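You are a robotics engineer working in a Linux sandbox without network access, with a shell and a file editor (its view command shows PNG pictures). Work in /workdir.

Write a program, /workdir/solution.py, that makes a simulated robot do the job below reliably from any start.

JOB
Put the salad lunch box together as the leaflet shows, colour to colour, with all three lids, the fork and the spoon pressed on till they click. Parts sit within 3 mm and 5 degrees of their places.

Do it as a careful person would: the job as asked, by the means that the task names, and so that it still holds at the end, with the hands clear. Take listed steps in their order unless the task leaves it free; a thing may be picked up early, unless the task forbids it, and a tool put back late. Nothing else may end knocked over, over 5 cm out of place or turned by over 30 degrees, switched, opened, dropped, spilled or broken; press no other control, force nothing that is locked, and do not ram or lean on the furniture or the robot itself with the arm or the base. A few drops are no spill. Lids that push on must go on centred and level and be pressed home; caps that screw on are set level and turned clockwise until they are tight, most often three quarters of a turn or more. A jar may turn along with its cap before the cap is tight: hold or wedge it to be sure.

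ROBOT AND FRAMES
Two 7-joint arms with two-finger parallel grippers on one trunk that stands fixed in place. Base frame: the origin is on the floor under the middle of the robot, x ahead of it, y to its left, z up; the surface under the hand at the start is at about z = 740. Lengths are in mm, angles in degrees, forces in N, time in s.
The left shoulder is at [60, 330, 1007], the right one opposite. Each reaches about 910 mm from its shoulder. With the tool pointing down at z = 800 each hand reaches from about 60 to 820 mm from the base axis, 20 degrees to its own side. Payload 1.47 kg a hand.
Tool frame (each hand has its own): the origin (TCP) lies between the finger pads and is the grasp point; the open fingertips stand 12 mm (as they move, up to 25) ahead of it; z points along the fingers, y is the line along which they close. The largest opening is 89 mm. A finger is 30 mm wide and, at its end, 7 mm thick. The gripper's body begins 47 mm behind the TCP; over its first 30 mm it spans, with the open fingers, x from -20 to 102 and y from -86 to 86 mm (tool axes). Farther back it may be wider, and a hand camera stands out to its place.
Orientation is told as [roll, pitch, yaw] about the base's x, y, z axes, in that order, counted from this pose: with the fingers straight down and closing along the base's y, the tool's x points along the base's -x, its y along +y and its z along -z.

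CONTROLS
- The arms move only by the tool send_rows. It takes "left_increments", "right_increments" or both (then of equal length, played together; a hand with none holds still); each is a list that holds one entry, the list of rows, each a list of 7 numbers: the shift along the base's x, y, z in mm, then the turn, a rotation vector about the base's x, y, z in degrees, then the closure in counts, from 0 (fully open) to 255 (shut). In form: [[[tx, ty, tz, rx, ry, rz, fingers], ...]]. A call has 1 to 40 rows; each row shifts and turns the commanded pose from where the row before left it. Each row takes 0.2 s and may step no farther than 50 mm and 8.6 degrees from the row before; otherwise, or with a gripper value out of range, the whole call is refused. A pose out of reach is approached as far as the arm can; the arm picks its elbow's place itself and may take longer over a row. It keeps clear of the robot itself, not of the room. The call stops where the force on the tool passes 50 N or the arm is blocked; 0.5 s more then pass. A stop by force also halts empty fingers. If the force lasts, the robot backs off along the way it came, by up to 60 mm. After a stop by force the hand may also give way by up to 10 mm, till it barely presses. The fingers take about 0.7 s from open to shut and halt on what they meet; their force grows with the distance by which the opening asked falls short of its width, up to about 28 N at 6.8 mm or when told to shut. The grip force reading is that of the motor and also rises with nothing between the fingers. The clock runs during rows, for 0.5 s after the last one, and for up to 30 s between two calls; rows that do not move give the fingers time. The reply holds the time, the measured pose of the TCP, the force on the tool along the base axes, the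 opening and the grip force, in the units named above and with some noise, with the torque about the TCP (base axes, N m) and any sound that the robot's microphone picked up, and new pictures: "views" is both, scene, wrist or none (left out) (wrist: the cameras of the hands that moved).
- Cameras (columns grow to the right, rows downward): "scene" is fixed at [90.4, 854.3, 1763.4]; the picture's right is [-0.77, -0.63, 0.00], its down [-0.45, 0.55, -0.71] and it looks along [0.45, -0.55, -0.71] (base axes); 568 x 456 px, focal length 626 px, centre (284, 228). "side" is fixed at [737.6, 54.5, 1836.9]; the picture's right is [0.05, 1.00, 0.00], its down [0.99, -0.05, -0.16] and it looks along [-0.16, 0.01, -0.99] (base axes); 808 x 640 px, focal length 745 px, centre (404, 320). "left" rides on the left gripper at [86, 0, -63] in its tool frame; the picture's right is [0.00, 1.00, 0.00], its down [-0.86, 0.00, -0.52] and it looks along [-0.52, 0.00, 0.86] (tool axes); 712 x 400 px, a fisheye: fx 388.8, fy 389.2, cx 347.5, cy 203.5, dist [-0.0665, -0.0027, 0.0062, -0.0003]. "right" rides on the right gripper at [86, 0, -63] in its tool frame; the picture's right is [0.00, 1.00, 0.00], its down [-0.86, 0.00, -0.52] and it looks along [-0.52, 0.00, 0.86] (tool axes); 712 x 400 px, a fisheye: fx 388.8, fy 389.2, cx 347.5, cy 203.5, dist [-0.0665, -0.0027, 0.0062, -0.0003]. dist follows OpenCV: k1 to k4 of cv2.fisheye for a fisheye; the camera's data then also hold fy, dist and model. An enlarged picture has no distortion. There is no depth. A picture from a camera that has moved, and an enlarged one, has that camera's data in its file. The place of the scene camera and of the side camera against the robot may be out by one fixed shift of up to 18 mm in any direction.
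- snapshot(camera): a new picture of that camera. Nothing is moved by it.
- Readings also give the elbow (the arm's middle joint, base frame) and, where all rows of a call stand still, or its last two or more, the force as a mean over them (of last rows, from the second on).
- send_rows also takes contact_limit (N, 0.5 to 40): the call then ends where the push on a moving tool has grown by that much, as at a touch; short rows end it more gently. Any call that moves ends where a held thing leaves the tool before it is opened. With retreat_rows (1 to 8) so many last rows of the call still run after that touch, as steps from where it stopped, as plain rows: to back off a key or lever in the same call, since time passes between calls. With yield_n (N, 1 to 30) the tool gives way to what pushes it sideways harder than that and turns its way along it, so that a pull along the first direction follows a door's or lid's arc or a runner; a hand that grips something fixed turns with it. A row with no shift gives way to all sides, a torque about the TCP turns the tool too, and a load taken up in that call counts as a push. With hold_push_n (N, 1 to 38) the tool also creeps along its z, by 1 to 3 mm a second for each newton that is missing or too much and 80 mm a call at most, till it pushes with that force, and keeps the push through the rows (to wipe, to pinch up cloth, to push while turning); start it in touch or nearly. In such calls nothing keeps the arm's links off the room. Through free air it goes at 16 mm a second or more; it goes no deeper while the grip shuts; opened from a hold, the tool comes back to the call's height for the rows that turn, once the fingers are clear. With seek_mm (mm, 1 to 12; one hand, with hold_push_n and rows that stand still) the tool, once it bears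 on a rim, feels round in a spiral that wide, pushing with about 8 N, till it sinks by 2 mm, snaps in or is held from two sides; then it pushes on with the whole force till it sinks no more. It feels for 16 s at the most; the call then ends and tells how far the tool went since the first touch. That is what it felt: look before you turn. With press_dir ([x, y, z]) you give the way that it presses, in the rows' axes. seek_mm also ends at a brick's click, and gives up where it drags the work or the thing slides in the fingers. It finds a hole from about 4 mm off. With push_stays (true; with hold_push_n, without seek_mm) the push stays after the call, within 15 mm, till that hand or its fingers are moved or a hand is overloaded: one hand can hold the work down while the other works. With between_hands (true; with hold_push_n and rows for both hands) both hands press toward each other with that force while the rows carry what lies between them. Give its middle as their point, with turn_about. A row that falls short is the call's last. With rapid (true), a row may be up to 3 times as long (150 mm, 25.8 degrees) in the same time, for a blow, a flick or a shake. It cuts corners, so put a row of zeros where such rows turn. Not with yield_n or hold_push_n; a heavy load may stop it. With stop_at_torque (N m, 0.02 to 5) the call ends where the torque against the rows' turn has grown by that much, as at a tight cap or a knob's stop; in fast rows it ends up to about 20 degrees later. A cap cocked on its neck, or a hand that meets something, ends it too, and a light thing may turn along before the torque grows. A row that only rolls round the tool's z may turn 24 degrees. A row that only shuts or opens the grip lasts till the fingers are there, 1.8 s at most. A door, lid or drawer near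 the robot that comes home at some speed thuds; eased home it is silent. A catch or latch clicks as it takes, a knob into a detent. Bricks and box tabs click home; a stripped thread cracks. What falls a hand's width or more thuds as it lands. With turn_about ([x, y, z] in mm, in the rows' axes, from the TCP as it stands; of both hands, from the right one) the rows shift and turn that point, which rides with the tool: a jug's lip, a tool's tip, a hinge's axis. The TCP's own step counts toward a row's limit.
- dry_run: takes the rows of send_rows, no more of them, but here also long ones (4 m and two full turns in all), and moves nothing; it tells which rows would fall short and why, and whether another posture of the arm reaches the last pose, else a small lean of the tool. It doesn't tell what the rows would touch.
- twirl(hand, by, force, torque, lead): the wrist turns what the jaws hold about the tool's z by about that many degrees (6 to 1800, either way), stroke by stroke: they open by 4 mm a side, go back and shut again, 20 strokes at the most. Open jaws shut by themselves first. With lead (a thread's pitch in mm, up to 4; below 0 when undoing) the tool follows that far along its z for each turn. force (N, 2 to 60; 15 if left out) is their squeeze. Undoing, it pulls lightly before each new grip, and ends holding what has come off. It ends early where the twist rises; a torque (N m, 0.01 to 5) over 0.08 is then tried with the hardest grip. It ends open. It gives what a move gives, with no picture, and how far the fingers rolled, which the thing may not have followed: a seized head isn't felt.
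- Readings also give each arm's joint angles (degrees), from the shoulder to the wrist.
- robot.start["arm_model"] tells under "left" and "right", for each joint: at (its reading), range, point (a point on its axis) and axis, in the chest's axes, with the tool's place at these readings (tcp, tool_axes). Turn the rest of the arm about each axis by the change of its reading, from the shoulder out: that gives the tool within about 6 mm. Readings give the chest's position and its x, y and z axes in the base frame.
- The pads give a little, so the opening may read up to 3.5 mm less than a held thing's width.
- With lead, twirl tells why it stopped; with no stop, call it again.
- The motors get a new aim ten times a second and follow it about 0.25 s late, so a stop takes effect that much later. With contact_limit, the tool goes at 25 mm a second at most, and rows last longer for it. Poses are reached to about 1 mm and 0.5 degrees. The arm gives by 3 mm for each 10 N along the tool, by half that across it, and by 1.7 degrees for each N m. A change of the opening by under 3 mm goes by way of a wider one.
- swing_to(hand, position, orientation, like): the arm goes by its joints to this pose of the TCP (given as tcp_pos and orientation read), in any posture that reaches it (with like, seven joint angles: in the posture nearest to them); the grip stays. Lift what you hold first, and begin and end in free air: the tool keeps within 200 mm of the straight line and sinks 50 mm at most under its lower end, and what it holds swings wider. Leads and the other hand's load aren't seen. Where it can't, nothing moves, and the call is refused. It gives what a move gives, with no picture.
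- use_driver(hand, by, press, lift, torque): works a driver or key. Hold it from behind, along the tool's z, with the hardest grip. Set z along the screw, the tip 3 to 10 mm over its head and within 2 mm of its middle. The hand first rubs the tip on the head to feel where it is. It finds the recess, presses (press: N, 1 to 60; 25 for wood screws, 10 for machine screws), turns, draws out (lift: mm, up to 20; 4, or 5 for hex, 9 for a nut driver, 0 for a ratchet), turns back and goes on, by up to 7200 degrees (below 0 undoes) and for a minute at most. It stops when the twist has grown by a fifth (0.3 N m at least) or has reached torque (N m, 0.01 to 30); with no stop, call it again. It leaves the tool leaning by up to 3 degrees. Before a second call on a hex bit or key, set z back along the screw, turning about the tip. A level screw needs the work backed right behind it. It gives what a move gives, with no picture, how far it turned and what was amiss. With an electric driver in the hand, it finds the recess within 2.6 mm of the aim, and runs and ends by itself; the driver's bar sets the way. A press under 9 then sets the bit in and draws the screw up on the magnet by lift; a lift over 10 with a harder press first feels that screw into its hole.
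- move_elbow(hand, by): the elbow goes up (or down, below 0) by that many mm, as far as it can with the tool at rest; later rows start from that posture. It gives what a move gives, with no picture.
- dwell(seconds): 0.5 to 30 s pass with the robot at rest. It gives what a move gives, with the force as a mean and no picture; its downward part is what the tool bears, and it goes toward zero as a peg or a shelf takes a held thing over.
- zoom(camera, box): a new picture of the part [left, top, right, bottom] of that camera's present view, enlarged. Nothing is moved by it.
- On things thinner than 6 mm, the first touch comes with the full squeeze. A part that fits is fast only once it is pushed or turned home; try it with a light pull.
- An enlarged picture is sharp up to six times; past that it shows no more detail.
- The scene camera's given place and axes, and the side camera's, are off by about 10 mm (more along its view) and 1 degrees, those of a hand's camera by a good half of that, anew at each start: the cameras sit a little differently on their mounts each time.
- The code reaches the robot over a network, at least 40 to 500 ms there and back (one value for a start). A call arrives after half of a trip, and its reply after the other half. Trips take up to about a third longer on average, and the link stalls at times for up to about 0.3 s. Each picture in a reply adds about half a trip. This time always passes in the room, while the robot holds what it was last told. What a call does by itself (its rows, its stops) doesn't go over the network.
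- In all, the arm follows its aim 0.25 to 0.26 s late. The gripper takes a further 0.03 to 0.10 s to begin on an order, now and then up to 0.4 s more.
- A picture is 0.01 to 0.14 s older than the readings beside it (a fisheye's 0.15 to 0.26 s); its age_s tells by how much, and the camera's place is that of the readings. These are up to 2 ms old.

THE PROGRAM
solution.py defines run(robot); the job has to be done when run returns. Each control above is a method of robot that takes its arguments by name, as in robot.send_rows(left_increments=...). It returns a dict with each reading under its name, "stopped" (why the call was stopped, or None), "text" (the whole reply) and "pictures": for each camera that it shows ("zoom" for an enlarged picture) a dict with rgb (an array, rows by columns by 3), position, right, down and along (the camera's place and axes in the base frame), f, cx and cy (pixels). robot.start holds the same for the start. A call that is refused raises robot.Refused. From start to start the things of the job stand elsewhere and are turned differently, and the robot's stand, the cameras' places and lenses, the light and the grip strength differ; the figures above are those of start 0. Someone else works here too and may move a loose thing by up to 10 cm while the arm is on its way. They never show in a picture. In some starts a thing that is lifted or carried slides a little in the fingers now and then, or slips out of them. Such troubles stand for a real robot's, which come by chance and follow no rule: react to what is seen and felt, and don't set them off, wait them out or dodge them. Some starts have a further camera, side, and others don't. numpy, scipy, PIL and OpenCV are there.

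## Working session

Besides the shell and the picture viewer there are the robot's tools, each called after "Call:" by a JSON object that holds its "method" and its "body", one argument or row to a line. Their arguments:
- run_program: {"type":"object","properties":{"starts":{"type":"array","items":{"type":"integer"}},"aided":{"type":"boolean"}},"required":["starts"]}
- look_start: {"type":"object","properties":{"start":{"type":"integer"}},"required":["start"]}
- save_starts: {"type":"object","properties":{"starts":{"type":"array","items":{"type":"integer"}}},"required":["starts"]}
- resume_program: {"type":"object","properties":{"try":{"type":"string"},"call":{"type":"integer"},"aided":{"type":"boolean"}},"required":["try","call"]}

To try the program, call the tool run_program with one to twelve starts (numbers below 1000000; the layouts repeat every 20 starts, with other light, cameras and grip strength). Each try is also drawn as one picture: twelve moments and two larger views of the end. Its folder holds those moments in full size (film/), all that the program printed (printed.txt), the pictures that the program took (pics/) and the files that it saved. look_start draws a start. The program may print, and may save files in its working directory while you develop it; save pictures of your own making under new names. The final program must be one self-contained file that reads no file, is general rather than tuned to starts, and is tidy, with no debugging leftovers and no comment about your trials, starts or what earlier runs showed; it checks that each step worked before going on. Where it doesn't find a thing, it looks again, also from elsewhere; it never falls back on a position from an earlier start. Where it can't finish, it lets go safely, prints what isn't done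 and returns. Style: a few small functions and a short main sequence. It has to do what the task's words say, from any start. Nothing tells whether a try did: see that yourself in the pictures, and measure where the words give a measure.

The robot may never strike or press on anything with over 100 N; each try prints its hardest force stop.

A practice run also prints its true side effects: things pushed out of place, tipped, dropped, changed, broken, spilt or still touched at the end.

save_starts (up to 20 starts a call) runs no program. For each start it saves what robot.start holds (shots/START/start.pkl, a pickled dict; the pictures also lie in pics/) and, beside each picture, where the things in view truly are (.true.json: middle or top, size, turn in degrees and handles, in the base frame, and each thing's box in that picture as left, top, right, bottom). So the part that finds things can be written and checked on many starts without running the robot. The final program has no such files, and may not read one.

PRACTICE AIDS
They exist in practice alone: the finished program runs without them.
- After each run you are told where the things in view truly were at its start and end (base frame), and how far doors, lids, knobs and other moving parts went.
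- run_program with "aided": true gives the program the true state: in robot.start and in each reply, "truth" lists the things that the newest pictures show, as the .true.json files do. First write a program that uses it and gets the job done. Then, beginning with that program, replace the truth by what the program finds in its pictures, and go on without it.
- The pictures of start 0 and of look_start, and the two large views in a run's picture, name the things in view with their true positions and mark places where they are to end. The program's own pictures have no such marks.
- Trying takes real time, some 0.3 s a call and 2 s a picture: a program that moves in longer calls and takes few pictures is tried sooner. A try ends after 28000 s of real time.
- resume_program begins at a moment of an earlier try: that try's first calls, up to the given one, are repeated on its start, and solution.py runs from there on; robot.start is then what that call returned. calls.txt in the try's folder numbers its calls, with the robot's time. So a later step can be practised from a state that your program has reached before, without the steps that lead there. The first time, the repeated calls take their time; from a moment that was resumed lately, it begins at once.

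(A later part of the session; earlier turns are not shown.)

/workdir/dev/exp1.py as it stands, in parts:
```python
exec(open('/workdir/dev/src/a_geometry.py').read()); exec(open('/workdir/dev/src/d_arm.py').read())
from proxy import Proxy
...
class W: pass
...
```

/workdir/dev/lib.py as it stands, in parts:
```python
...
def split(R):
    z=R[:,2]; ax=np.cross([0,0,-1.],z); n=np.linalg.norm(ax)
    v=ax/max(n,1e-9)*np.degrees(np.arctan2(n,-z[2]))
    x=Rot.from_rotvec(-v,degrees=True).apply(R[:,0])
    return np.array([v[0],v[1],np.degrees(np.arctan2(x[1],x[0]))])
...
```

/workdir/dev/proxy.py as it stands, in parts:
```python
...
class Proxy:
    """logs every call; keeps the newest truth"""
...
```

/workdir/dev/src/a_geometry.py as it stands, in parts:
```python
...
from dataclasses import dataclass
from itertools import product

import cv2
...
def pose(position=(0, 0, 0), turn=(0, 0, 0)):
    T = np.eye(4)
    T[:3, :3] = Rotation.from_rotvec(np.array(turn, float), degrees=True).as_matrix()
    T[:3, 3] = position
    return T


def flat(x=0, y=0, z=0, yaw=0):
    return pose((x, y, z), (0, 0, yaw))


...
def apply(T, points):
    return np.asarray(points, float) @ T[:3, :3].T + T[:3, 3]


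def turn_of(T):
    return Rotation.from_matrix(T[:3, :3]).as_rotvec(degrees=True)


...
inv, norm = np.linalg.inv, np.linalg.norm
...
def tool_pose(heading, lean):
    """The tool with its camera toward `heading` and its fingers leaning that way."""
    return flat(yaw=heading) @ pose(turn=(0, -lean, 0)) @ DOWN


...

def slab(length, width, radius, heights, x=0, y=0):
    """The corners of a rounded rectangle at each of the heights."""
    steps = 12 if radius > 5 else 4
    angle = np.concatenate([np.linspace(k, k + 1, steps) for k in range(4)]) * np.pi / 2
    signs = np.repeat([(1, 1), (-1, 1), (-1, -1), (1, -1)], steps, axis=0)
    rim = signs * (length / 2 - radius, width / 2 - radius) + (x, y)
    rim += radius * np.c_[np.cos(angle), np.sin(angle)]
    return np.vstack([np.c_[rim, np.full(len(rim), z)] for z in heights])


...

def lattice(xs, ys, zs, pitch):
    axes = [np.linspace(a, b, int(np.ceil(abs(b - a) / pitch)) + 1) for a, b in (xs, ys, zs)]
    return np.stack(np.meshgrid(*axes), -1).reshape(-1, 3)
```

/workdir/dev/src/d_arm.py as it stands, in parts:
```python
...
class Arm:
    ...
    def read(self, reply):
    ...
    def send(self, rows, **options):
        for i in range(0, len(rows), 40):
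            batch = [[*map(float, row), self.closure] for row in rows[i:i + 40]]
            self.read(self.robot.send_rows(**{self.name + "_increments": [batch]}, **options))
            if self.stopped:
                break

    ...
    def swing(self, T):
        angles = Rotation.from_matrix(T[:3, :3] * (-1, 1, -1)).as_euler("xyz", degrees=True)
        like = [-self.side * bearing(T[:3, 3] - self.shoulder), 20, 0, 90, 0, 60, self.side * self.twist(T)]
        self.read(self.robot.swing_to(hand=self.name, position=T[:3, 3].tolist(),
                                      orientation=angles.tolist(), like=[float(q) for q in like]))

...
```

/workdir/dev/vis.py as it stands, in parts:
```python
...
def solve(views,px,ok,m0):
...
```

```bash
cd /workdir; cat > solution.py <<'E'
import sys; sys.path.insert(0,'/workdir/dev')
from exp1 import *
def run(robot):
    robot=Proxy(robot); w=W(); w.arms=L,R=[Arm(robot,'left'),Arm(robot,'right')]
    for a in w.arms: a.swing(flat(450,a.side*350,1080)@tool_pose(0,10))
    T=flat(690,45,920)@tool_pose(-45,10)
    def series(tag,rowsf,n,**k):
        L.swing(T); c=T[:3,3].copy(); E=[]
        for i in range(n):
            rows=rowsf(i); L.send(rows,**k); c+=np.array(rows)[:,:3].sum(0); E.append(np.r_[L.pose[:3,3]-c,turn_of(L.pose@inv(T))])
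        E=np.array(E); print('@',tag,'mean',E.mean(0),'sd',E.std(0),'\n@  x',E[:,0],'\n@  y',E[:,1])
    Z=[[0]*6]*2
    series('tiny',lambda i:[[0,0,(-1)**i*.8,0,0,0]]+Z,12)
    series('10mm',lambda i:[[0,0,(-1)**i*10,0,0,0]]+Z,12)
    series('5x2 limit',lambda i:[[0,0,(-1)**i*2,0,0,0]]*5+Z,12,contact_limit=5)
    series('100mm',lambda i:[[-(-1)**i*33,0,0,0,0,0]]*3+Z*2,10)
    series('rot only',lambda i:[[0,0,0,0,0,(-1)**i*1]]+Z,8)
    L.swing(T); L.send([[0,0,-3,0,0,0]]+Z); print('@',L.pose[:3,3])
    for i in range(4): L.send([[0]*6]*2,hold_push_n=2,press_dir=[0,0,-1]); print('@',L.pose[:3,3])
E
```

```text
(no output)
```

Call:
{"method": "run_program", "body": {
  "starts": [4],
  "aided": true
}}

```text
start 4: the program ran to its end; ended at 104 s after 67 calls; force stops 0; side effects: none; picture: runs/011_start4/film.png
truly, at the start (base frame, mm): freezer pack middle [727.0, 291.0, 761.0], turned 6.0 degrees; freezer pack middle [752.0, 364.0, 761.0], turned 0.0 degrees; drain grid middle [565.0, 406.0, 765.0], turned 141.0 degrees; long divider middle [729.0, -50.0, 778.0], turned -90.0 degrees; short divider middle [717.0, 477.0, 778.0], turned 0.0 degrees; dressing pot middle [583.0, 189.0, 774.0], turned 111.0 degrees; crouton pot middle [468.0, 248.0, 762.0], turned -61.0 degrees; dressing lid middle [445.0, 19.0, 747.0], turned -128.0 degrees; crouton lid middle [457.0, -66.0, 747.0], turned -85.0 degrees; lunch box lid middle [639.0, -282.0, 767.0], turned 160.0 degrees; lunch fork middle [529.0, 149.0, 764.0], turned -90.0 degrees; lunch spoon middle [529.0, -31.0, 764.0], turned -90.0 degrees; lunch board middle [667.0, 112.0, 759.0], turned -90.0 degrees; lunch tub middle [727.0, 112.0, 785.0], turned -90.0 degrees
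truly, at the end (base frame, mm): freezer pack middle [727.0, 291.0, 761.0], turned 6.0 degrees; freezer pack middle [752.0, 364.0, 761.0], turned 0.0 degrees; drain grid middle [565.0, 406.0, 765.0], turned 141.0 degrees; long divider middle [729.0, -50.0, 778.0], turned -90.0 degrees; short divider middle [717.0, 477.0, 778.0], turned 0.0 degrees; dressing pot middle [583.0, 189.0, 774.0], turned 111.0 degrees; crouton pot middle [468.0, 248.0, 762.0], turned -61.0 degrees; dressing lid middle [445.0, 19.0, 747.0], turned -128.0 degrees; crouton lid middle [457.0, -66.0, 747.0], turned -85.0 degrees; lunch box lid middle [639.0, -282.0, 767.0], turned 160.0 degrees; lunch fork middle [529.0, 149.0, 764.0], turned -90.0 degrees; lunch spoon middle [529.0, -31.0, 764.0], turned -90.0 degrees; lunch tub middle [727.0, 112.0, 785.0], turned -90.0 degrees; lunch board middle [667.0, 112.0, 759.0], turned -90.0 degrees; lunch leaflet middle [958.0, 96.0, 873.0], turned -88.0 degrees
```

```bash
cd /workdir; grep '^@' runs/011_start4/out.txt | cut -c1-200
```

```text
@ tiny mean [ 0.14  0.67 -0.45  0.06  0.19  0.18] sd [0.37 0.27 0.3  0.03 0.04 0.  ] 
@  x [-0.3 -0.2 -0.5  0.2  0.2  0.2  0.2  0.9  0.7  0.2  0.1  0. ] 
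@  y [ 0.8 -0.1  0.8  0.7  0.8  0.8  0.7  1.   0.9  0.5  0.6  0.5]
@ 10mm mean [ 0.29 -0.38 -1.    0.07  0.21  0.18] sd [0.38 0.6  0.44 0.02 0.02 0.  ] 
@  x [ 0.   0.6  0.5  0.5  0.4  0.1 -0.1 -0.4 -0.2  0.6  0.6  0.9] 
@  y [ 0.4 -0.7 -0.8 -0.7 -0.8 -1.2 -0.3 -0.2 -1.3  0.4  0.4  0.2]
@ 5x2 limit mean [ 0.11  0.   -0.27  0.08  0.19  0.19] sd [0.39 0.41 0.77 0.03 0.03 0.01] 
@  x [-0.1 -0.2  0.3  0.7  0.2  0.   0.  -0.2  0.4 -0.7  0.8  0.1] 
@  y [-0.1 -0.1  0.3  0.7 -0.1 -0.4 -0.8  0.1 -0.1  0.7  0.1 -0.3]
@ 100mm mean [ 0.52  0.42 -0.54  0.01  0.02  0.11] sd [1.18 1.66 0.94 0.02 0.06 0.02] 
@  x [-0.7  0.8 -1.   0.6  1.4  2.2  2.4 -0.9  0.8 -0.4] 
@  y [ 1.9 -1.3  2.3  2.6  2.3  0.4  0.3 -1.4 -1.9 -1. ]
@ rot only mean [-0.31  0.39  0.29  0.   -0.    0.53] sd [0.52 0.18 0.63 0.   0.   0.5 ] 
@  x [ 0.1 -0.9 -0.8 -0.7 -0.6 -0.5  0.5  0.4] 
@  y [0.5 0.2 0.2 0.3 0.3 0.3 0.6 0.7]
@ [690.3  44.9 917.1]
@ [690.5  44.7 914.9]
@ [690.6  44.9 912.7]
@ [690.9  44.8 910.6]
@ [690.4  44.8 908.4]
```

```bash
cd /workdir; ls dev dev/src runs; cat dev/meas.py | head -30
```

```text
dev:
__pycache__
cal.py
exp1.py
exp1_run.py
fit.py
kin.py
layouts.py
lib.py
m17.pkl
meas.py
ml.py
mont.py
proxy.py
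src
vis.py

dev/src:
a_geometry.py
d_arm.py

runs:
002_start17
003_start17
004_start17
005_start17
005_start19
005_start6
006_start17
007_start17
007_start9
008_start2
009_start0
009_start15
009_start3
009_start4
010_start4
011_start4
import sys; sys.path.insert(0,'/workdir/dev')
from vis import *
M={'left':np.array([0.35,0.27,-4.2,0.9,-0.53,-0.04]),'right':np.array([-4.4,-3.8,0.1,-0.68,-0.3,0])}
L=pickle.load(open('/workdir/runs/004_start17/log.pkl','rb'))
V=[View(l['pic'],M[l['cam']]) for l in L]
def rect(v,o,u,w,ur,wr,k,step=10,gain=1.0,label=''):
    o,u,w=[np.array(a,float) for a in (o,u,w)]
    U=np.arange(ur[0],ur[1],1/k); W=np.arange(wr[1],wr[0],-1/k)
    G=o+U[None,:,None]*u+W[:,None,None]*w
    im=np.ascontiguousarray(np.clip(v.plan(G,cv2.INTER_CUBIC)[...,::-1]*gain,0,255).astype(np.uint8)); ov=im.copy()
    for a in range(int(np.ceil(ur[0]/step))*step,int(ur[1]),step):
        x=int(round((a-ur[0])*k)); cv2.line(ov,(x,0),(x,9999),(255,255,255),1)
    for a in range(int(np.ceil(wr[0]/step))*step,int(wr[1]),step):
        y=int(round((wr[1]-a)*k)); cv2.line(ov,(0,y),(9999,y),(255,255,255),1)
    im=cv2.addWeighted(im,.75,ov,.25,0)
    for a in range(int(np.ceil(ur[0]/step))*step,int(ur[1]),step): cv2.putText(im,str(a),(int((a-ur[0])*k)+1,10),0,0.35,(0,255,255),1)
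    for a in range(int(np.ceil(wr[0]/step))*step,int(wr[1]),step): cv2.putText(im,str(a),(1,int((wr[1]-a)*k)-1),0,0.35,(0,255,255),1)
    cv2.putText(im,label,(30,28),0,0.5,(255,255,255),1)
    return im
def sheet(rows,out='/tmp/m.png'):
    R=[]
    for r in rows:
        h=max(i.shape[0] for i in r); R.append(np.hstack([np.pad(i,((0,h-i.shape[0]+4),(0,4),(0,0))) for i in r]))
    w=max(r.shape[1] for r in R); cv2.imwrite(out,np.vstack([np.pad(r,((0,0),(0,w-r.shape[1]),(0,0))) for r in R]))
X,Y,Z=np.eye(3)
```

```bash
cd /workdir; grep -E '^   # (21[5-9]|22[0-9]|23[0-3]|25[2-6]|28[2-9]) ' runs/009_start15/out.txt | sed -E 's/^   # //; s/send r [0-9.]+//; s/ w .*(heard: snap).*/ \1/; s/ w [0-9].*//' | cut -c1-150; grep -E '^(down|pressed|done) (4[0-9]|5[0-9])' runs/009_start15/out.txt
```

```text
215  [676.2, -37.9, 861.8] [-0.1, 0.0, 89.7] F [0.18, 0.09, -1.51] M [-0.02, 0.0, -0.01]
216  [676.4, -38.2, 851.9] [0.1, -0.3, 89.9] F [-0.6, 0.4, -2.2] M [-0.03, -0.03, 0.0]
218  [676.6, -38.1, 851.6] [0.0, -0.5, 89.9] F [-0.97, -0.07, 0.73] M [0.06, -0.04, 0.01]
219  [676.7, -38.0, 851.6] [0.0, -0.5, 89.9] F [-1.96, -0.92, 3.16] M [0.04, 0.04, 0.0]
220  [676.7, -38.0, 851.6] [0.0, -0.5, 89.9] F [-0.05, 0.61, 3.85] M [0.04, 0.03, 0.0]
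221  [676.7, -38.0, 851.6] [0.0, -0.5, 89.9] F [-0.72, 0.32, 5.26] M [-0.02, 0.06, -0.04]
222  [676.8, -38.0, 851.5] [0.0, -0.5, 89.9] F [-3.05, -1.33, 5.71] M [0.02, 0.03, 0.01]
223  [676.9, -37.9, 851.5] [0.0, -0.5, 89.9] F [-6.08, -1.91, 7.77] M [0.02, 0.05, -0.05]
224  [676.9, -37.8, 851.4] [0.0, -0.5, 89.9] F [-4.98, -2.5, 9.59] M [0.0, 0.16, -0.01]
225  [677.0, -37.8, 851.4] [0.0, -0.5, 89.9] F [-5.13, -1.99, 9.58] M [0.01, 0.13, -0.01]
226  [677.2, -37.7, 851.4] [0.0, -0.5, 89.9] F [-5.78, -2.92, 10.93] M [-0.04, 0.22, -0.03]
227  [677.3, -37.7, 851.4] [0.0, -0.5, 89.9] F [-6.43, -2.96, 12.47] M [-0.06, 0.18, 0.05]
228  [677.4, -37.6, 851.4] [0.0, -0.5, 89.9] F [-4.54, -1.79, 13.14] M [-0.09, 0.22, -0.01]
229  [677.4, -37.6, 851.3] [-0.1, -0.5, 89.9] F [-4.14, -0.69, 14.81] M [-0.15, 0.29, -0.03]
231  [677.8, -37.7, 851.4] [-0.1, -0.5, 89.9] F [-5.88, -2.23, 14.1] M [-0.09, 0.2, -0.03]
232  [677.8, -37.8, 851.6] [-0.1, -0.5, 89.9] F [0.08, -0.03, 0.18] M [0.01, 0.01, -0.02] heard: snap
233  [674.0, -39.8, 867.3] [0.3, 0.4, 89.9] F [-0.9, -0.2, -0.1] M [-0.01, 0.04, 0.03]
252  [724.1, -25.6, 867.7] [0.0, 20.0, -90.0] F [0.2, 0.15, 0.08] M [-0.01, 0.01, 0.01]
253  [723.5, -26.2, 855.0] [-0.1, 19.9, -90.0] F [2.1, -1.1, -0.2] M [-0.09, 0.05, 0.02] heard: snap
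255  [723.5, -26.2, 855.0] [-0.1, 19.9, -90.0] F [1.19, -0.31, 1.82] M [-0.08, 0.06, -0.05]
256  [723.5, -26.2, 855.0] [-0.1, 19.9, -90.0] F [-2.2, -1.79, 4.48] M [-0.05, 0.07, 0.03]
282  [630.2, -20.9, 868.3] [0.2, -0.1, -89.8] F [0.45, -0.28, 0.13] M [0.0, 0.01, -0.02]
285  [632.1, -23.1, 867.6] [-0.3, 0.2, -90.3] F [0.5, -0.1, 0.0] M [-0.01, -0.01, 0.0]
286  [631.9, -22.7, 865.7] [0.2, -0.1, -89.8] F [-0.11, -0.09, -0.27] M [0.0, 0.03, 0.03]
287  [632.1, -22.5, 853.1] [0.1, -0.1, -90.0] F [-1.16, -1.01, 2.61] M [-0.02, 0.1, 0.14] heard: snap
289  [632.1, -22.5, 853.1] [0.1, -0.1, -90.1] F [-0.79, -0.92, 3.5] M [-0.04, 0.13, 0.11]
done 40 [([678.0, -38.0, 827.0], -90.0, 0, [811.0, 842.0])]
down 43 [([724.0, -45.0, 833.0], -90.0, 0, [828.0, 837.0])]
pressed 44 [([724.0, -45.0, 832.0], -90.0, 0, [828.0, 837.0])]
done 45 [([724.0, -45.0, 833.0], -90.0, 0, [829.0, 837.0])]
down 48 [([632.0, -45.0, 833.0], -90.0, 0, [829.0, 837.0])]
pressed 49 [([633.0, -44.0, 832.0], -90.0, 0, [828.0, 837.0])]
done 50 [([633.0, -44.0, 833.0], -90.0, 0, [829.0, 837.0])]
```

```bash
cd /workdir; cat > /tmp/p.py <<'E'
import pickle,numpy as np,cv2
ims=[]
for d,ids in (('005_start6',(0,6,2,8)),('009_start4',(29,33)),('009_start15',(29,33)),('004_start17',(13,15,41,42))):
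    L=pickle.load(open(f'runs/{d}/log.pkl','rb'))
    for i in ids:
        a=cv2.GaussianBlur(L[i]['pic']['rgb'].astype(np.float32),(0,0),.8)
        s=np.clip(a[...,2]/(a[...,0]+1)*300,0,255).astype(np.uint8)
        im=np.vstack([a[...,::-1].astype(np.uint8),cv2.applyColorMap(s,cv2.COLORMAP_TURBO)]); ims.append(cv2.resize(im,(260,520),interpolation=cv2.INTER_AREA))
cv2.imwrite('/tmp/m.png',np.vstack([np.hstack(ims[:6]),np.hstack(ims[6:])]))
E
python3 /tmp/p.py
```

```text
(no output)
```

View /tmp/m.png

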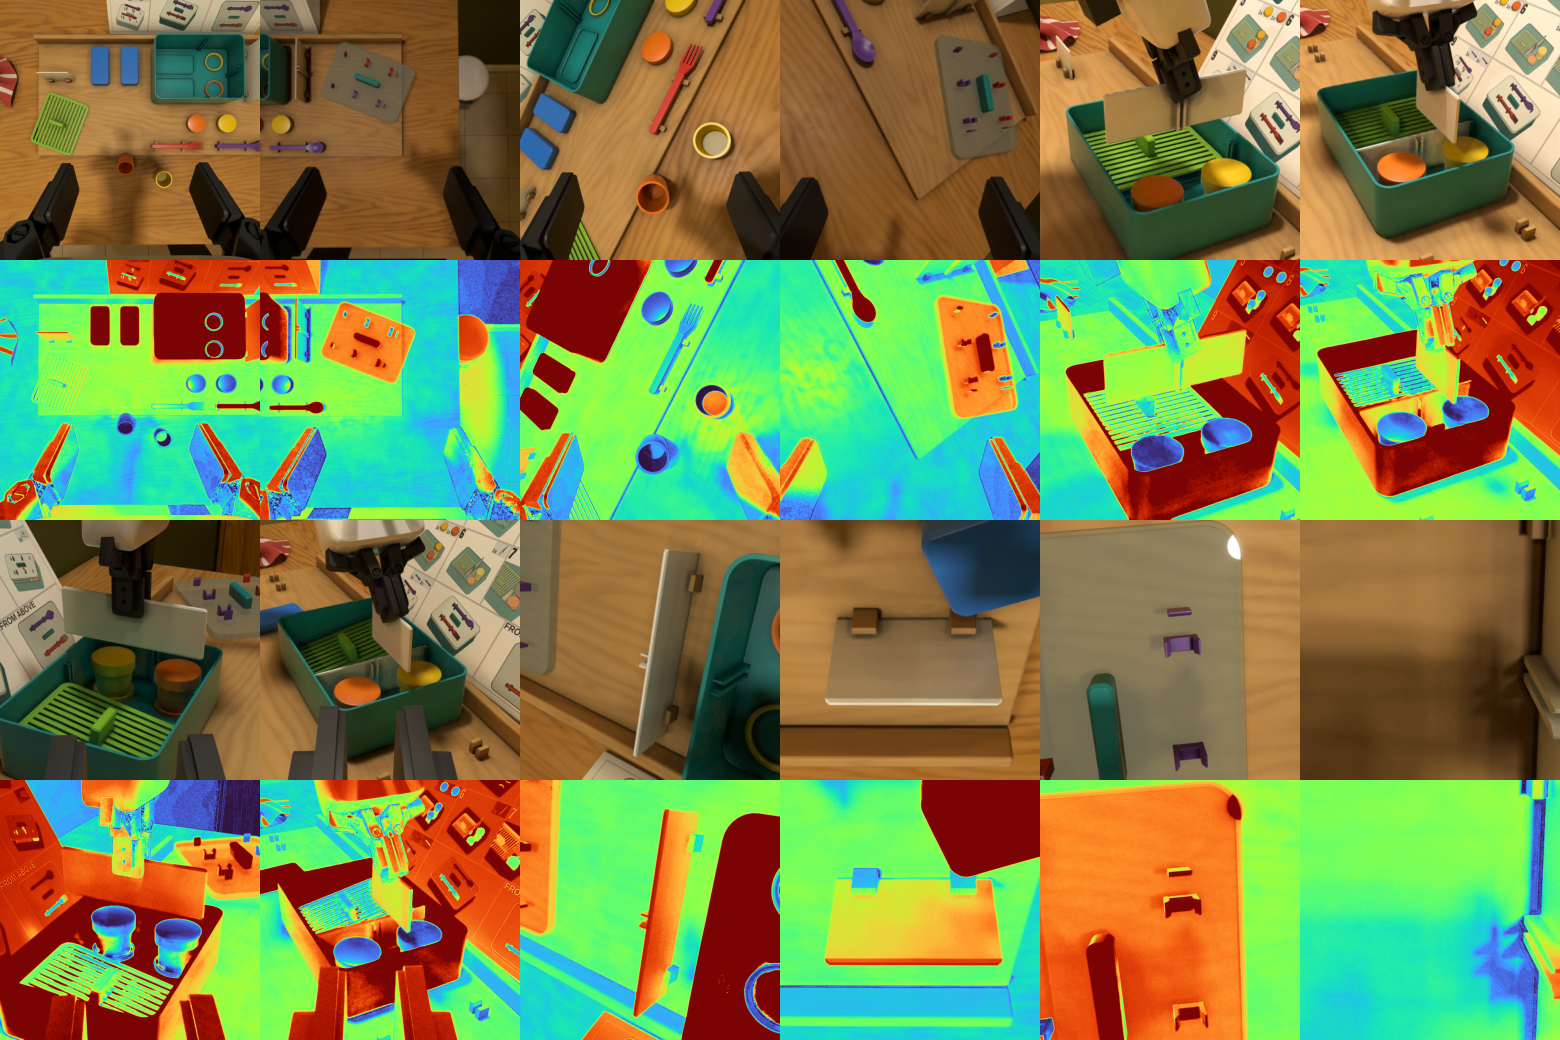

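```bash
cd /workdir/dev/src; cp a_geometry.py ../old_a.py; cp d_arm.py ../old_d.py; sed -i 's#src/a_geometry#old_a#; s#src/d_arm#old_d#' ../exp1.py
python3 - <<'E'
s=open('a_geometry.py').read()
a=s.index('def slab('); b=s.index('def lattice')
s=s[:a]+s[b:]
s=s.replace("from itertools import product\n","from functools import cache, cached_property\nfrom itertools import product\n")
open('a_geometry.py','w').write(s)
E
cat > b_parts.py <<'E'
# ------------------------------------------------------------------- parts

@dataclass
class Block:
    """A convex block with rounded corners. Its levels are (height, inset) pairs.

    A block without a colour is only an obstacle; one with a single level is only an edge to see.
    """
    colour: str
    length: float
    width: float
    radius: float
    levels: list
    x: float = 0
    y: float = 0
    wall: float = 0

    @cached_property
    def corners(self):
        steps = 12 if self.radius > 5 else 4
        angle = np.concatenate([np.linspace(k, k + 1, steps) for k in range(4)]) * np.pi / 2
        signs = np.repeat([(1, 1), (-1, 1), (-1, -1), (1, -1)], steps, axis=0)
        hubs = signs * (self.length / 2 - self.radius, self.width / 2 - self.radius) + (self.x, self.y)
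        spokes = np.c_[np.cos(angle), np.sin(angle)]
        return np.vstack([np.c_[hubs + (self.radius - inset) * spokes, np.full(len(hubs), z)]
                          for z, inset in self.levels])

    def distance(self, points):
        """The least distance of the points from the block, taken as solid below its top."""
        out = abs(points[:, :2] - (self.x, self.y)) - (self.length / 2, self.width / 2) + self.radius
        aside = norm(np.maximum(out, 0), axis=1) + np.minimum(out.max(1), 0) - self.radius
        if self.wall:
            aside = abs(aside + self.wall / 2) - self.wall / 2
        return np.maximum(aside, points[:, 2] - self.levels[-1][0]).min()


def upright(low, high, bevel=0):
    if not bevel:
        return [(low, 0), (high, 0)]
    return [(low, bevel), (low + bevel, 0), (high - bevel, 0), (high, bevel)]


@dataclass(eq=False)
class Part:
    name: str
    blocks: list
    goal: np.ndarray = None   # its place on its base
    base: "Part" = None
    width: float = 0          # between the fingers, which close along its y
    band: tuple = ()          # the heights between which the pads hold it
    spots: tuple = ((0, 0),)  # where it may be held
    yaws: tuple = (0,)        # the turns that leave it the same
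    play: float = 5           # how far the fingers open to let it go
    entry: float = 12         # how far above its place the close fit begins
    slack: tuple = ((0, 0),)  # the heights and rolls with which it may be let go
    clicks: bool = False
    pose: np.ndarray = None

    @cached_property
    def corners(self):
        return np.vstack([block.corners for block in self.blocks])

    def distance(self, points):
        own = apply(inv(self.pose), points)
        return min(block.distance(own) for block in self.blocks if len(block.levels) > 1)


ROUND, EITHER_WAY = tuple(range(0, 360, 15)), (0, 180)
TUB_HEIGHT, FLOOR, BOARD_THICKNESS = 66, 4, 12
RINGS = {"yellow": (39, -67.6), "orange": (-39, -67.6)}
CLIP_ROWS = {"purple": 46, "red": -46}


def make_tub():
    return Part("tub", [
        Block("teal", 160, 220, 16, upright(0, TUB_HEIGHT), wall=3),
        Block("teal", 160, 220, 16, [(TUB_HEIGHT, 0)]),
        Block("teal", 160, 220, 16, [(TUB_HEIGHT, 3)]),
        *[Block(colour, 50, 50, 25, upright(FLOOR, 10), *at) for colour, at in RINGS.items()],
        *[Block(None, 6, 10, 0, upright(FLOOR, 56), x, -26) for x in (74, -74)],
        Block(None, 10, 6, 0, upright(FLOOR, 56), 0, -104)])


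def make_board():
    """The board and its back rail, about the tub's place on it."""
    return Part("board", [Block(None, 330, 860, 0, upright(-BOARD_THICKNESS, 0), -60),
                          Block(None, 14, 860, 0, upright(0, 26), 98)])


def make_pack(tub, x):
    return Part("freezer pack", [Block("blue", 104, 50, 9, upright(0, 18, 2))], flat(x, 42, FLOOR, 90), tub,
                width=50, band=(9, 18), spots=((0, 0), (15, 0), (-15, 0)), yaws=EITHER_WAY, play=4, entry=6,
                slack=tuple(product((0, 3, 6, 9), (0, 5, -5, 10, -10))))


def make_grid(tub):
    blocks = [Block("green", 124, 151, 12, upright(0, 3)), Block("green", 40, 10, 3, upright(3, 27))]
    return Part("drain grid", blocks, flat(0, 43, FLOOR + 18, 90), tub,
                width=10, band=(8, 27), yaws=EITHER_WAY, play=10, entry=45)


def make_pot(name, colour, tub):
    blocks = [Block(colour, 44, 44, 22, levels) for levels in ([(0, 2), (44, 0)], [(44, 0)], [(44, 3)])]
    return Part(name, blocks, flat(*RINGS[colour], FLOOR), tub, width=44, band=(29, 44), yaws=ROUND, entry=8)


def make_pot_lid(name, colour, tub):
    return Part(name, [Block(colour, 51, 51, 25.5, upright(0, 14))], flat(*RINGS[colour], 38), tub,
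                width=51, band=(3, 14), yaws=ROUND, clicks=True)


def make_divider(name, length, goal, tub, **holding):
    blocks = [Block("pale", length, 3, 0, levels) for levels in (upright(0, 52), [(52, 0)])]
    return Part(name, blocks, goal, tub, entry=63, **holding)


def make_box_lid(tub):
    blocks = [Block("teal", 70, 14, 4, [(11, 0), (28, 0), (31, 3)]), Block(None, 227, 167, 18, upright(0, 11))]
    for colour, y in CLIP_ROWS.items():
        blocks += [Block(colour, 8, 19, 0, upright(14, 26.5), x, y) for x in (-50, 20)]
        blocks += [Block(colour, 3, 12, 0, upright(11, 25), x, y) for x in (-67, 82)]
    return Part("box lid", blocks, flat(0, 0, 59, -90), tub, width=14, band=(14, 31), play=10, entry=9, clicks=True)


def make_cutlery(name, colour, head, lid):
    blocks = [Block(colour, 100, 12, 3, upright(0, 8, 1.5), -22.5), Block(colour, *head)]
    return Part(name, blocks, flat(7.5, CLIP_ROWS[colour], 18), lid, width=12, band=(-1, 8), spots=((-22, 0),),
                play=8, entry=10, slack=tuple(product([0], (0, 4, -4, 8, -8))), clicks=True)


def leaflet(tub):
    """The parts in the order in which they go in."""
    lid = make_box_lid(tub)
    return [make_pack(tub, 34), make_pack(tub, -34), make_grid(tub),
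            make_pot("crouton pot", "yellow", tub), make_pot("dressing pot", "orange", tub),
            make_pot_lid("crouton lid", "yellow", tub), make_pot_lid("dressing lid", "orange", tub),
            make_divider("long divider", 153, flat(0, -26, FLOOR), tub, width=9, band=(36, 52), spots=((0, -3),)),
            make_divider("short divider", 78, flat(0, -67.3, FLOOR, 90), tub, width=3, band=(39, 52),
                         yaws=EITHER_WAY, play=4),
            lid,
            make_cutlery("spoon", "purple", (38, 31, 15, upright(2, 6), 53.5), lid),
            make_cutlery("fork", "red", (32, 22, 0, upright(2, 6), 56.5), lid)]


E
cat > c_vision.py <<'E'
# ------------------------------------------------------------------ vision

WOOD = np.array([172, 124, 65])
COLOURS = {  # least and most hue, least and most saturation
    "red": (-12, 11, 0.3, 1), "orange": (11, 26, 0.35, 1), "yellow": (38, 57, 0.45, 1),
    "green": (58, 105, 0.3, 1), "teal": (110, 192, 0.2, 1), "blue": (197, 235, 0.25, 1),
    "purple": (250, 348, 0.15, 1), "pale": (15, 70, 0, 0.58)}


class View:
    """An undistorted picture of a hand's camera, and where it was taken from."""

    def __init__(self, picture, mount, gains):
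        self.rgb = cv2.GaussianBlur((picture["rgb"] * gains).astype(np.float32), (0, 0), 0.8)
        self.size = np.array(self.rgb.shape[1::-1])
        self.f, self.centre = picture["f"], np.array([picture["cx"], picture["cy"]]) - 0.5
        self.given = pose(picture["position"])
        axes = np.transpose([picture[axis] for axis in ("right", "down", "along")])
        self.given[:3, :3] = Rotation.from_matrix(axes).as_matrix()
        self.masks = {}
        self.remount(mount)

    def remount(self, mount):
        self.pose = self.given @ pose(mount[:3], mount[3:])

    def project(self, points):
        seen = (points - self.pose[:3, 3]) @ self.pose[:3, :3]
        return self.centre + self.f * seen[..., :2] / np.maximum(seen[..., 2:], 10)

    def at_height(self, pixels, z):
        rays = np.c_[(pixels - self.centre) / self.f, np.ones(len(pixels))] @ self.pose[:3, :3].T
        return self.pose[:3, 3] + rays * (z - self.pose[2, 3]) / np.minimum(rays[:, 2:], -0.05)

    def holds(self, pixels, margin=4):
        return ((pixels > margin) & (pixels < self.size - margin)).all(-1)

    def mask(self, colour):
        if colour not in self.masks:
            hue, saturation, value = cv2.split(cv2.cvtColor(self.rgb, cv2.COLOR_RGB2HSV))
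            low, high, least, most = COLOURS[colour]
            found = ((hue - low) % 360 < high - low) & (saturation >= least) & (saturation <= most)
            if colour == "yellow":
                found |= (abs(hue - 40) < 10) & (saturation > 0.9)
            self.masks[colour] = cv2.blur((found & (value > 22)).astype(np.float32), (3, 3))
        return self.masks[colour]

    def blobs(self, colour):
        """The outlines of the patches of a colour; of the pale dividers, their thin bright top edges."""
        found = self.mask(colour) > 0.5
        if colour == "pale":
            blue = self.rgb[..., 2]
            found &= blue > 1.25 * cv2.morphologyEx(blue, cv2.MORPH_OPEN, np.ones((11, 11))) + 8
        found = cv2.morphologyEx(found.astype(np.uint8), cv2.MORPH_CLOSE, np.ones((3, 3)))
        outlines, _ = cv2.findContours(found, cv2.RETR_EXTERNAL, cv2.CHAIN_APPROX_NONE)
        return [outline[:, 0] for outline in outlines if len(outline) > 60]

    def edges(self, colour, pixels, normals, reach):
        """How far along each normal the edge of the colour lies, and whether there is one."""
        steps = np.arange(-reach - 3, reach + 3.1, 0.5)
        lines = pixels[:, None] + steps[:, None] * normals[:, None]
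        change = norm(np.gradient(sample(self.rgb, lines), 0.5, axis=1), axis=2)
        coloured = sample(self.mask(colour), lines)
        inside, outside = coloured[:, 1:-11], coloured[:, 11:-1]
        before, here, after = change[:, 5:-7], change[:, 6:-6], change[:, 7:-5]
        match = np.maximum(inside * (1 - 0.75 * outside), 0.1 * outside)
        score = (here > before) * (here >= after) * (here > 2) * np.sqrt(here) * match
        score = score * np.exp(-(steps[6:-6] / reach) ** 2)
        best = np.arange(len(pixels)), score.argmax(1)
        bend = np.minimum(before[best] - 2 * here[best] + after[best], -1e-6)
        offsets = steps[6:-6][best[1]] + np.clip(0.25 * (before[best] - after[best]) / bend, -1, 1)
        return offsets, (score[best] > 0.15) & self.holds(pixels + offsets[:, None] * normals)


def sample(image, pixels):
    pixels = pixels.astype(np.float32)
    return cv2.remap(image, pixels[..., 0], pixels[..., 1], cv2.INTER_CUBIC)


def outline(view, corners):
    """Evenly spaced points on the hull of the pixels, as weights of these, and their normals."""
    first = cv2.convexHull(corners.astype(np.float32), returnPoints=False)[:, 0]
    second = np.roll(first, -1)
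    sides = corners[second] - corners[first]
    lengths = norm(sides, axis=1) + 1e-9
    ends = np.cumsum(lengths)
    along = np.arange(1, ends[-1], max(4, ends[-1] / 200))
    side = np.searchsorted(ends, along)
    share = (ends[side] - along) / lengths[side]
    weights = np.zeros((len(along), len(corners)))
    weights[np.arange(len(along)), first[side]] = share
    weights[np.arange(len(along)), second[side]] += 1 - share
    shown = view.holds(weights @ corners)
    return weights[shown], (sides[side, ::-1] * (1, -1) / lengths[side, None])[shown]


def drawn(part, T, views, fine):
    """The part's blocks as the views would show them; with `fine`, its inner edges too."""
    return [(view, block.colour, view.project(apply(T, block.corners)))
            for view in views for block in part.blocks if block.colour and (fine or len(block.levels) > 1)]


def adjust(draw, spread, reaches):
    """The numbers x, each about `spread` at most, for which draw(x, fine) lies on the pictures' edges."""
    x, stiffness = np.zeros(len(spread)), 1 / np.square(spread)
    for reach in reaches:
        fine, probes, misses = reach <= 3, [], []
        for view, colour, corners in draw(x, fine):
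            weights, normals = outline(view, corners)
            if len(weights):
                offsets, found = view.edges(colour, weights @ corners, normals, reach)
                weights, normals = weights[found], normals[found]
                misses += list(offsets[found])
            probes.append((weights, normals))

        def outward(x):
            return np.concatenate([(weights @ corners * normals).sum(1)
                                   for (_, _, corners), (weights, normals) in zip(draw(x, fine), probes)])

        now, step = outward(x), np.zeros(len(x))
        slopes = np.transpose([(outward(x + nudge) - now) / 0.01 for nudge in np.eye(len(x)) * 0.01])
        for scale in np.geomspace(reach, reach / 5, 8):
            weighted = slopes.T / (1 + ((misses - slopes @ step) / scale) ** 2) / reach
            step = np.linalg.solve(weighted @ slopes + np.diag(stiffness), weighted @ misses - stiffness * x)
        x = x + step
    return x


def agreement(part, T, views):
    """The share of the part's outline that the views confirm."""
    hits = [0] * 10
    for view, colour, corners in drawn(part, T, views, False):
        weights, normals = outline(view, corners)
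        if len(weights):
            offsets, found = view.edges(colour, weights @ corners, normals, 3)
            hits += list(found * np.exp(-(offsets / 2) ** 2))
    return np.mean(hits)


def fit(part, T, views, spread, reaches=(24, 12, 6, 3, 2)):
    """The pose near T at which the views show the part, and how well they agree."""
    x = adjust(lambda x, fine: drawn(part, T @ pose(x[:3], x[3:]), views, fine), spread, reaches)
    T = T @ pose(x[:3], x[3:])
    return T, agreement(part, T, views)


E
cat > /workdir/dev/load.py <<'E'
import glob,pickle,sys,time
for f in sorted(glob.glob('/workdir/dev/src/*.py')): exec(compile(open(f).read(),f,'exec'))
np.set_printoptions(suppress=True,linewidth=200,precision=2)
def show(T): return np.r_[T[:3,3],Rotation.from_matrix(T[:3,:3]).as_euler('xyz',degrees=True)].round(2)
def over(v,items,size=None,crop=True):
    im=np.ascontiguousarray(np.clip(v.rgb[...,::-1]*1.2,0,255).astype(np.uint8)); P=[]
    for part,T in items:
        for _,c,q in drawn(part,T,[v],True): w,n=outline(v,q); P.append(w@q)
    P=np.vstack(P); lo=np.zeros(2); h=im.shape[0]
    if crop and len(P):
        h=min(h,max(np.ptp(P,axis=0))+30); lo=(P.min(0)+P.max(0))/2-h/2
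    k=(size or 712)/h; im=cv2.warpAffine(im,np.array([[k,0,-lo[0]*k],[0,k,-lo[1]*k]]),(size or 712,)*2,flags=cv2.INTER_CUBIC)
    for p in (P-lo)*k: cv2.circle(im,(int(round(p[0])),int(round(p[1]))),1,(255,255,255),-1)
    return im
def sheet(ims,cols,out='/tmp/m.png'):
    ims=list(ims)
    while len(ims)%cols: ims.append(ims[0]*0)
    cv2.imwrite(out,np.vstack([np.hstack(ims[i:i+cols]) for i in range(0,len(ims),cols)]))
TN={'tub':'lunch tub','box lid':'lunch box lid','spoon':'lunch spoon','fork':'lunch fork'}
def truths(part,things):
    o=[]
    for t in things or []:
        if t['name']==TN.get(part.name,part.name):
            c=t['centre']; T=flat(c[0],c[1],t['foot_top_z'][0] if t['tilt']==0 else c[2]-t['size'][2]/2,t['yaw'])
            if 'divider' in part.name or part.name=='tub': T=T@flat(yaw=90)
            if part.name=='long divider': T=T@flat(y=3)
            o.append((T,t['tilt']))
    return o
E
cat > /tmp/d.py <<'E'
exec(open('/workdir/dev/load.py').read())
M={'left':np.array([0.35,0.1,-4.6,0.87,-0.53,-0.1]),'right':np.array([-4.0,-4,0.3,-0.69,-0.35,0])}
L=pickle.load(open('/workdir/runs/004_start17/log.pkl','rb')); V=[View(l['pic'],M[l['cam']],np.ones(3)) for l in L]
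tub=make_tub(); P={p.name:p for p in leaflet(tub)+[tub]}; ims=[]
for n,ids in (('freezer pack',(17,18)),('drain grid',(19,20,21)),('crouton pot',(22,23)),('crouton lid',(27,28)),('fork',(24,25,26)),('spoon',(44,45)),('box lid',(35,36,37,38,39,40))):
    vs=[V[i] for i in ids]; T=min([t for t,_ in truths(P[n],L[ids[0]]['truth'])],key=lambda T:norm(vs[0].project(T[:3,3])-356)); t=time.time()
    F,a=fit(P[n],T,vs,[5,5,5,5,5,5]); print(n,show(T),show(F),round(a,2),round(time.time()-t,2)); ims+=[over(v,[(P[n],F)],312) for v in vs]
sheet(ims,5)
E
cd /workdir; python3 /tmp/d.py
```

```text
Traceback (most recent call last):
  File "/tmp/d.py", line 6, in <module>
    vs=[V[i] for i in ids]; T=min([t for t,_ in truths(P[n],L[ids[0]]['truth'])],key=lambda T:norm(vs[0].project(T[:3,3])-356)); t=time.time()
                              ~~~^^^^^^^^^^^^^^^^^^^^^^^^^^^^^^^^^^^^^^^^^^^^^^^^^^^^^^^^^^^^^^^^^^^^^^^^^^^^^^^^^^^^^^^^^^^^^^
ValueError: min() iterable argument is empty
```

View /tmp/m.png

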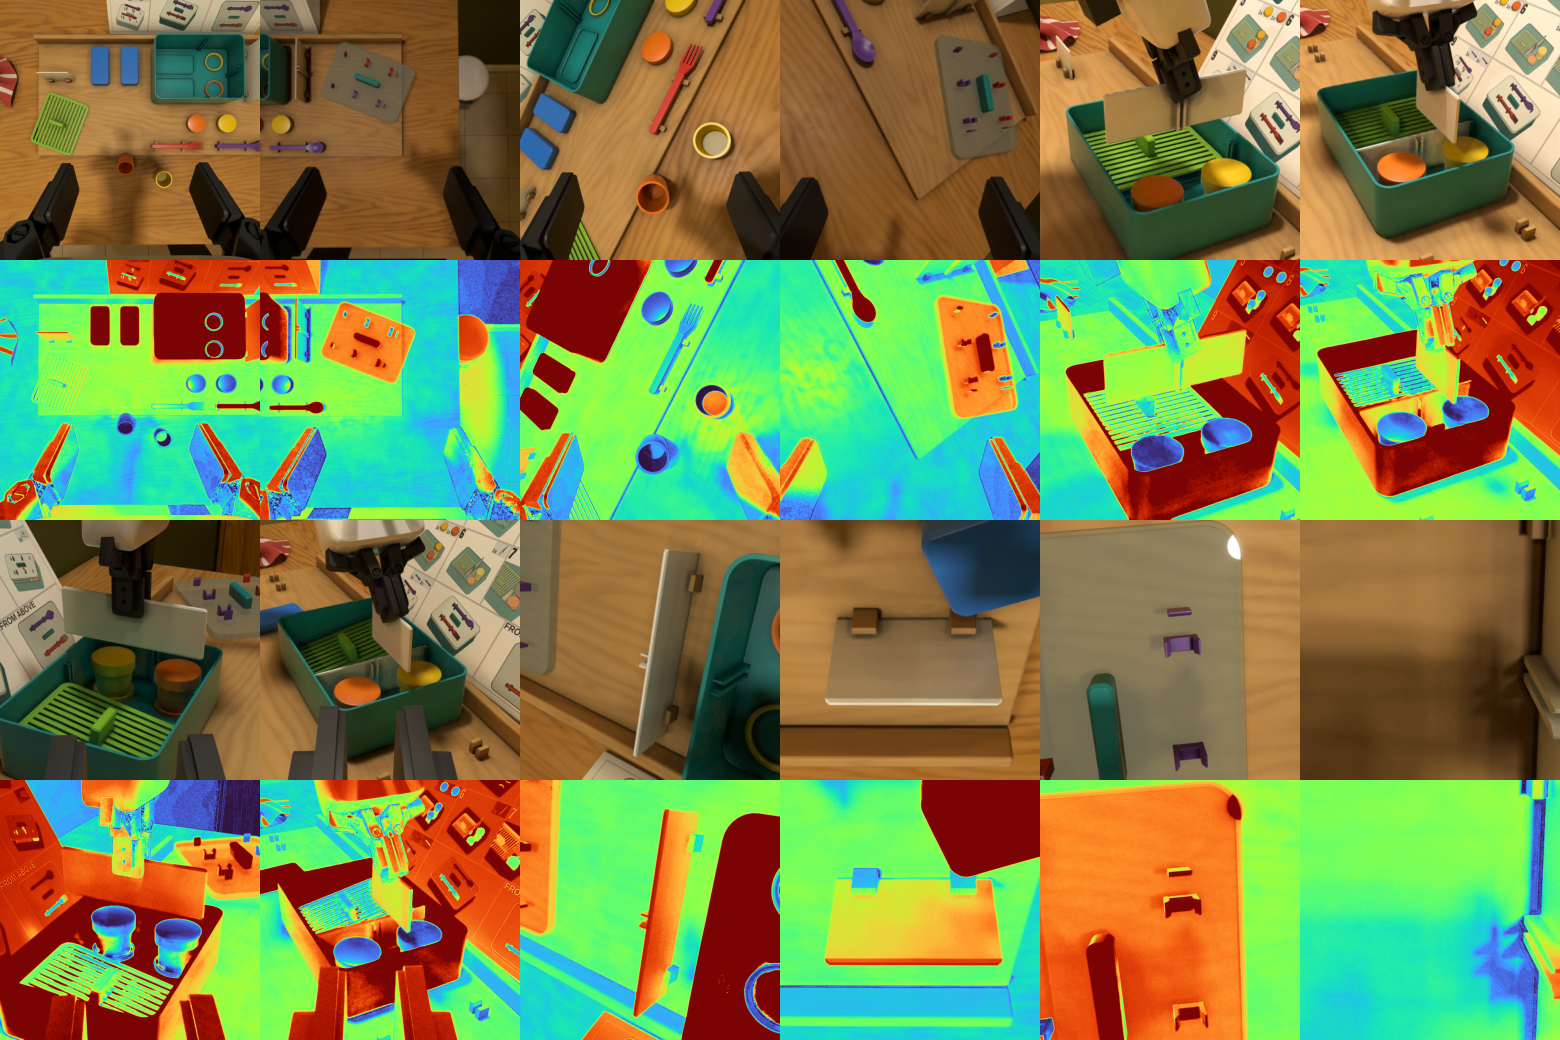

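```bash
cd /workdir; sed -i "s/L\[ids\[0\]\]\['truth'\]/layout(17)/; 1a sys.path.insert(0,'/workdir/dev'); from layouts import layout" /tmp/d.py; python3 /tmp/d.py
```

```text
freezer pack [702. 282. 752.   0.   0.   0.] [704.76 282.14 751.07  -0.1   -0.09  -0.01] 0.48 0.06
drain grid [464. 402. 752.   0.   0. 168.] [465.57 402.11 752.04   0.19  -0.22 168.28] 0.73 0.1
crouton pot [532. 191. 752.   0.   0. -14.] [533.84 191.73 751.76   0.75  -0.28 -14.6 ] 0.69 0.07
crouton lid [543. -40. 752.   0.   0.   1.] [545.17 -39.5  751.65   0.01   0.88   3.56] 0.49 0.06
fork [479. 149. 760.   0.   0. -90.] [480.49 148.33 760.8   -0.02  -0.01 -90.02] 0.52 0.11
spoon [479. -30. 760.   0.   0. -90.] [478.9  -30.03 760.95  -7.56  -0.94 -90.3 ] 0.46 0.07
box lid [ 645. -279.  752.    0.    0.    2.] [ 646.04 -279.34  752.08   -0.19    0.14    1.7 ] 0.36 0.44
```

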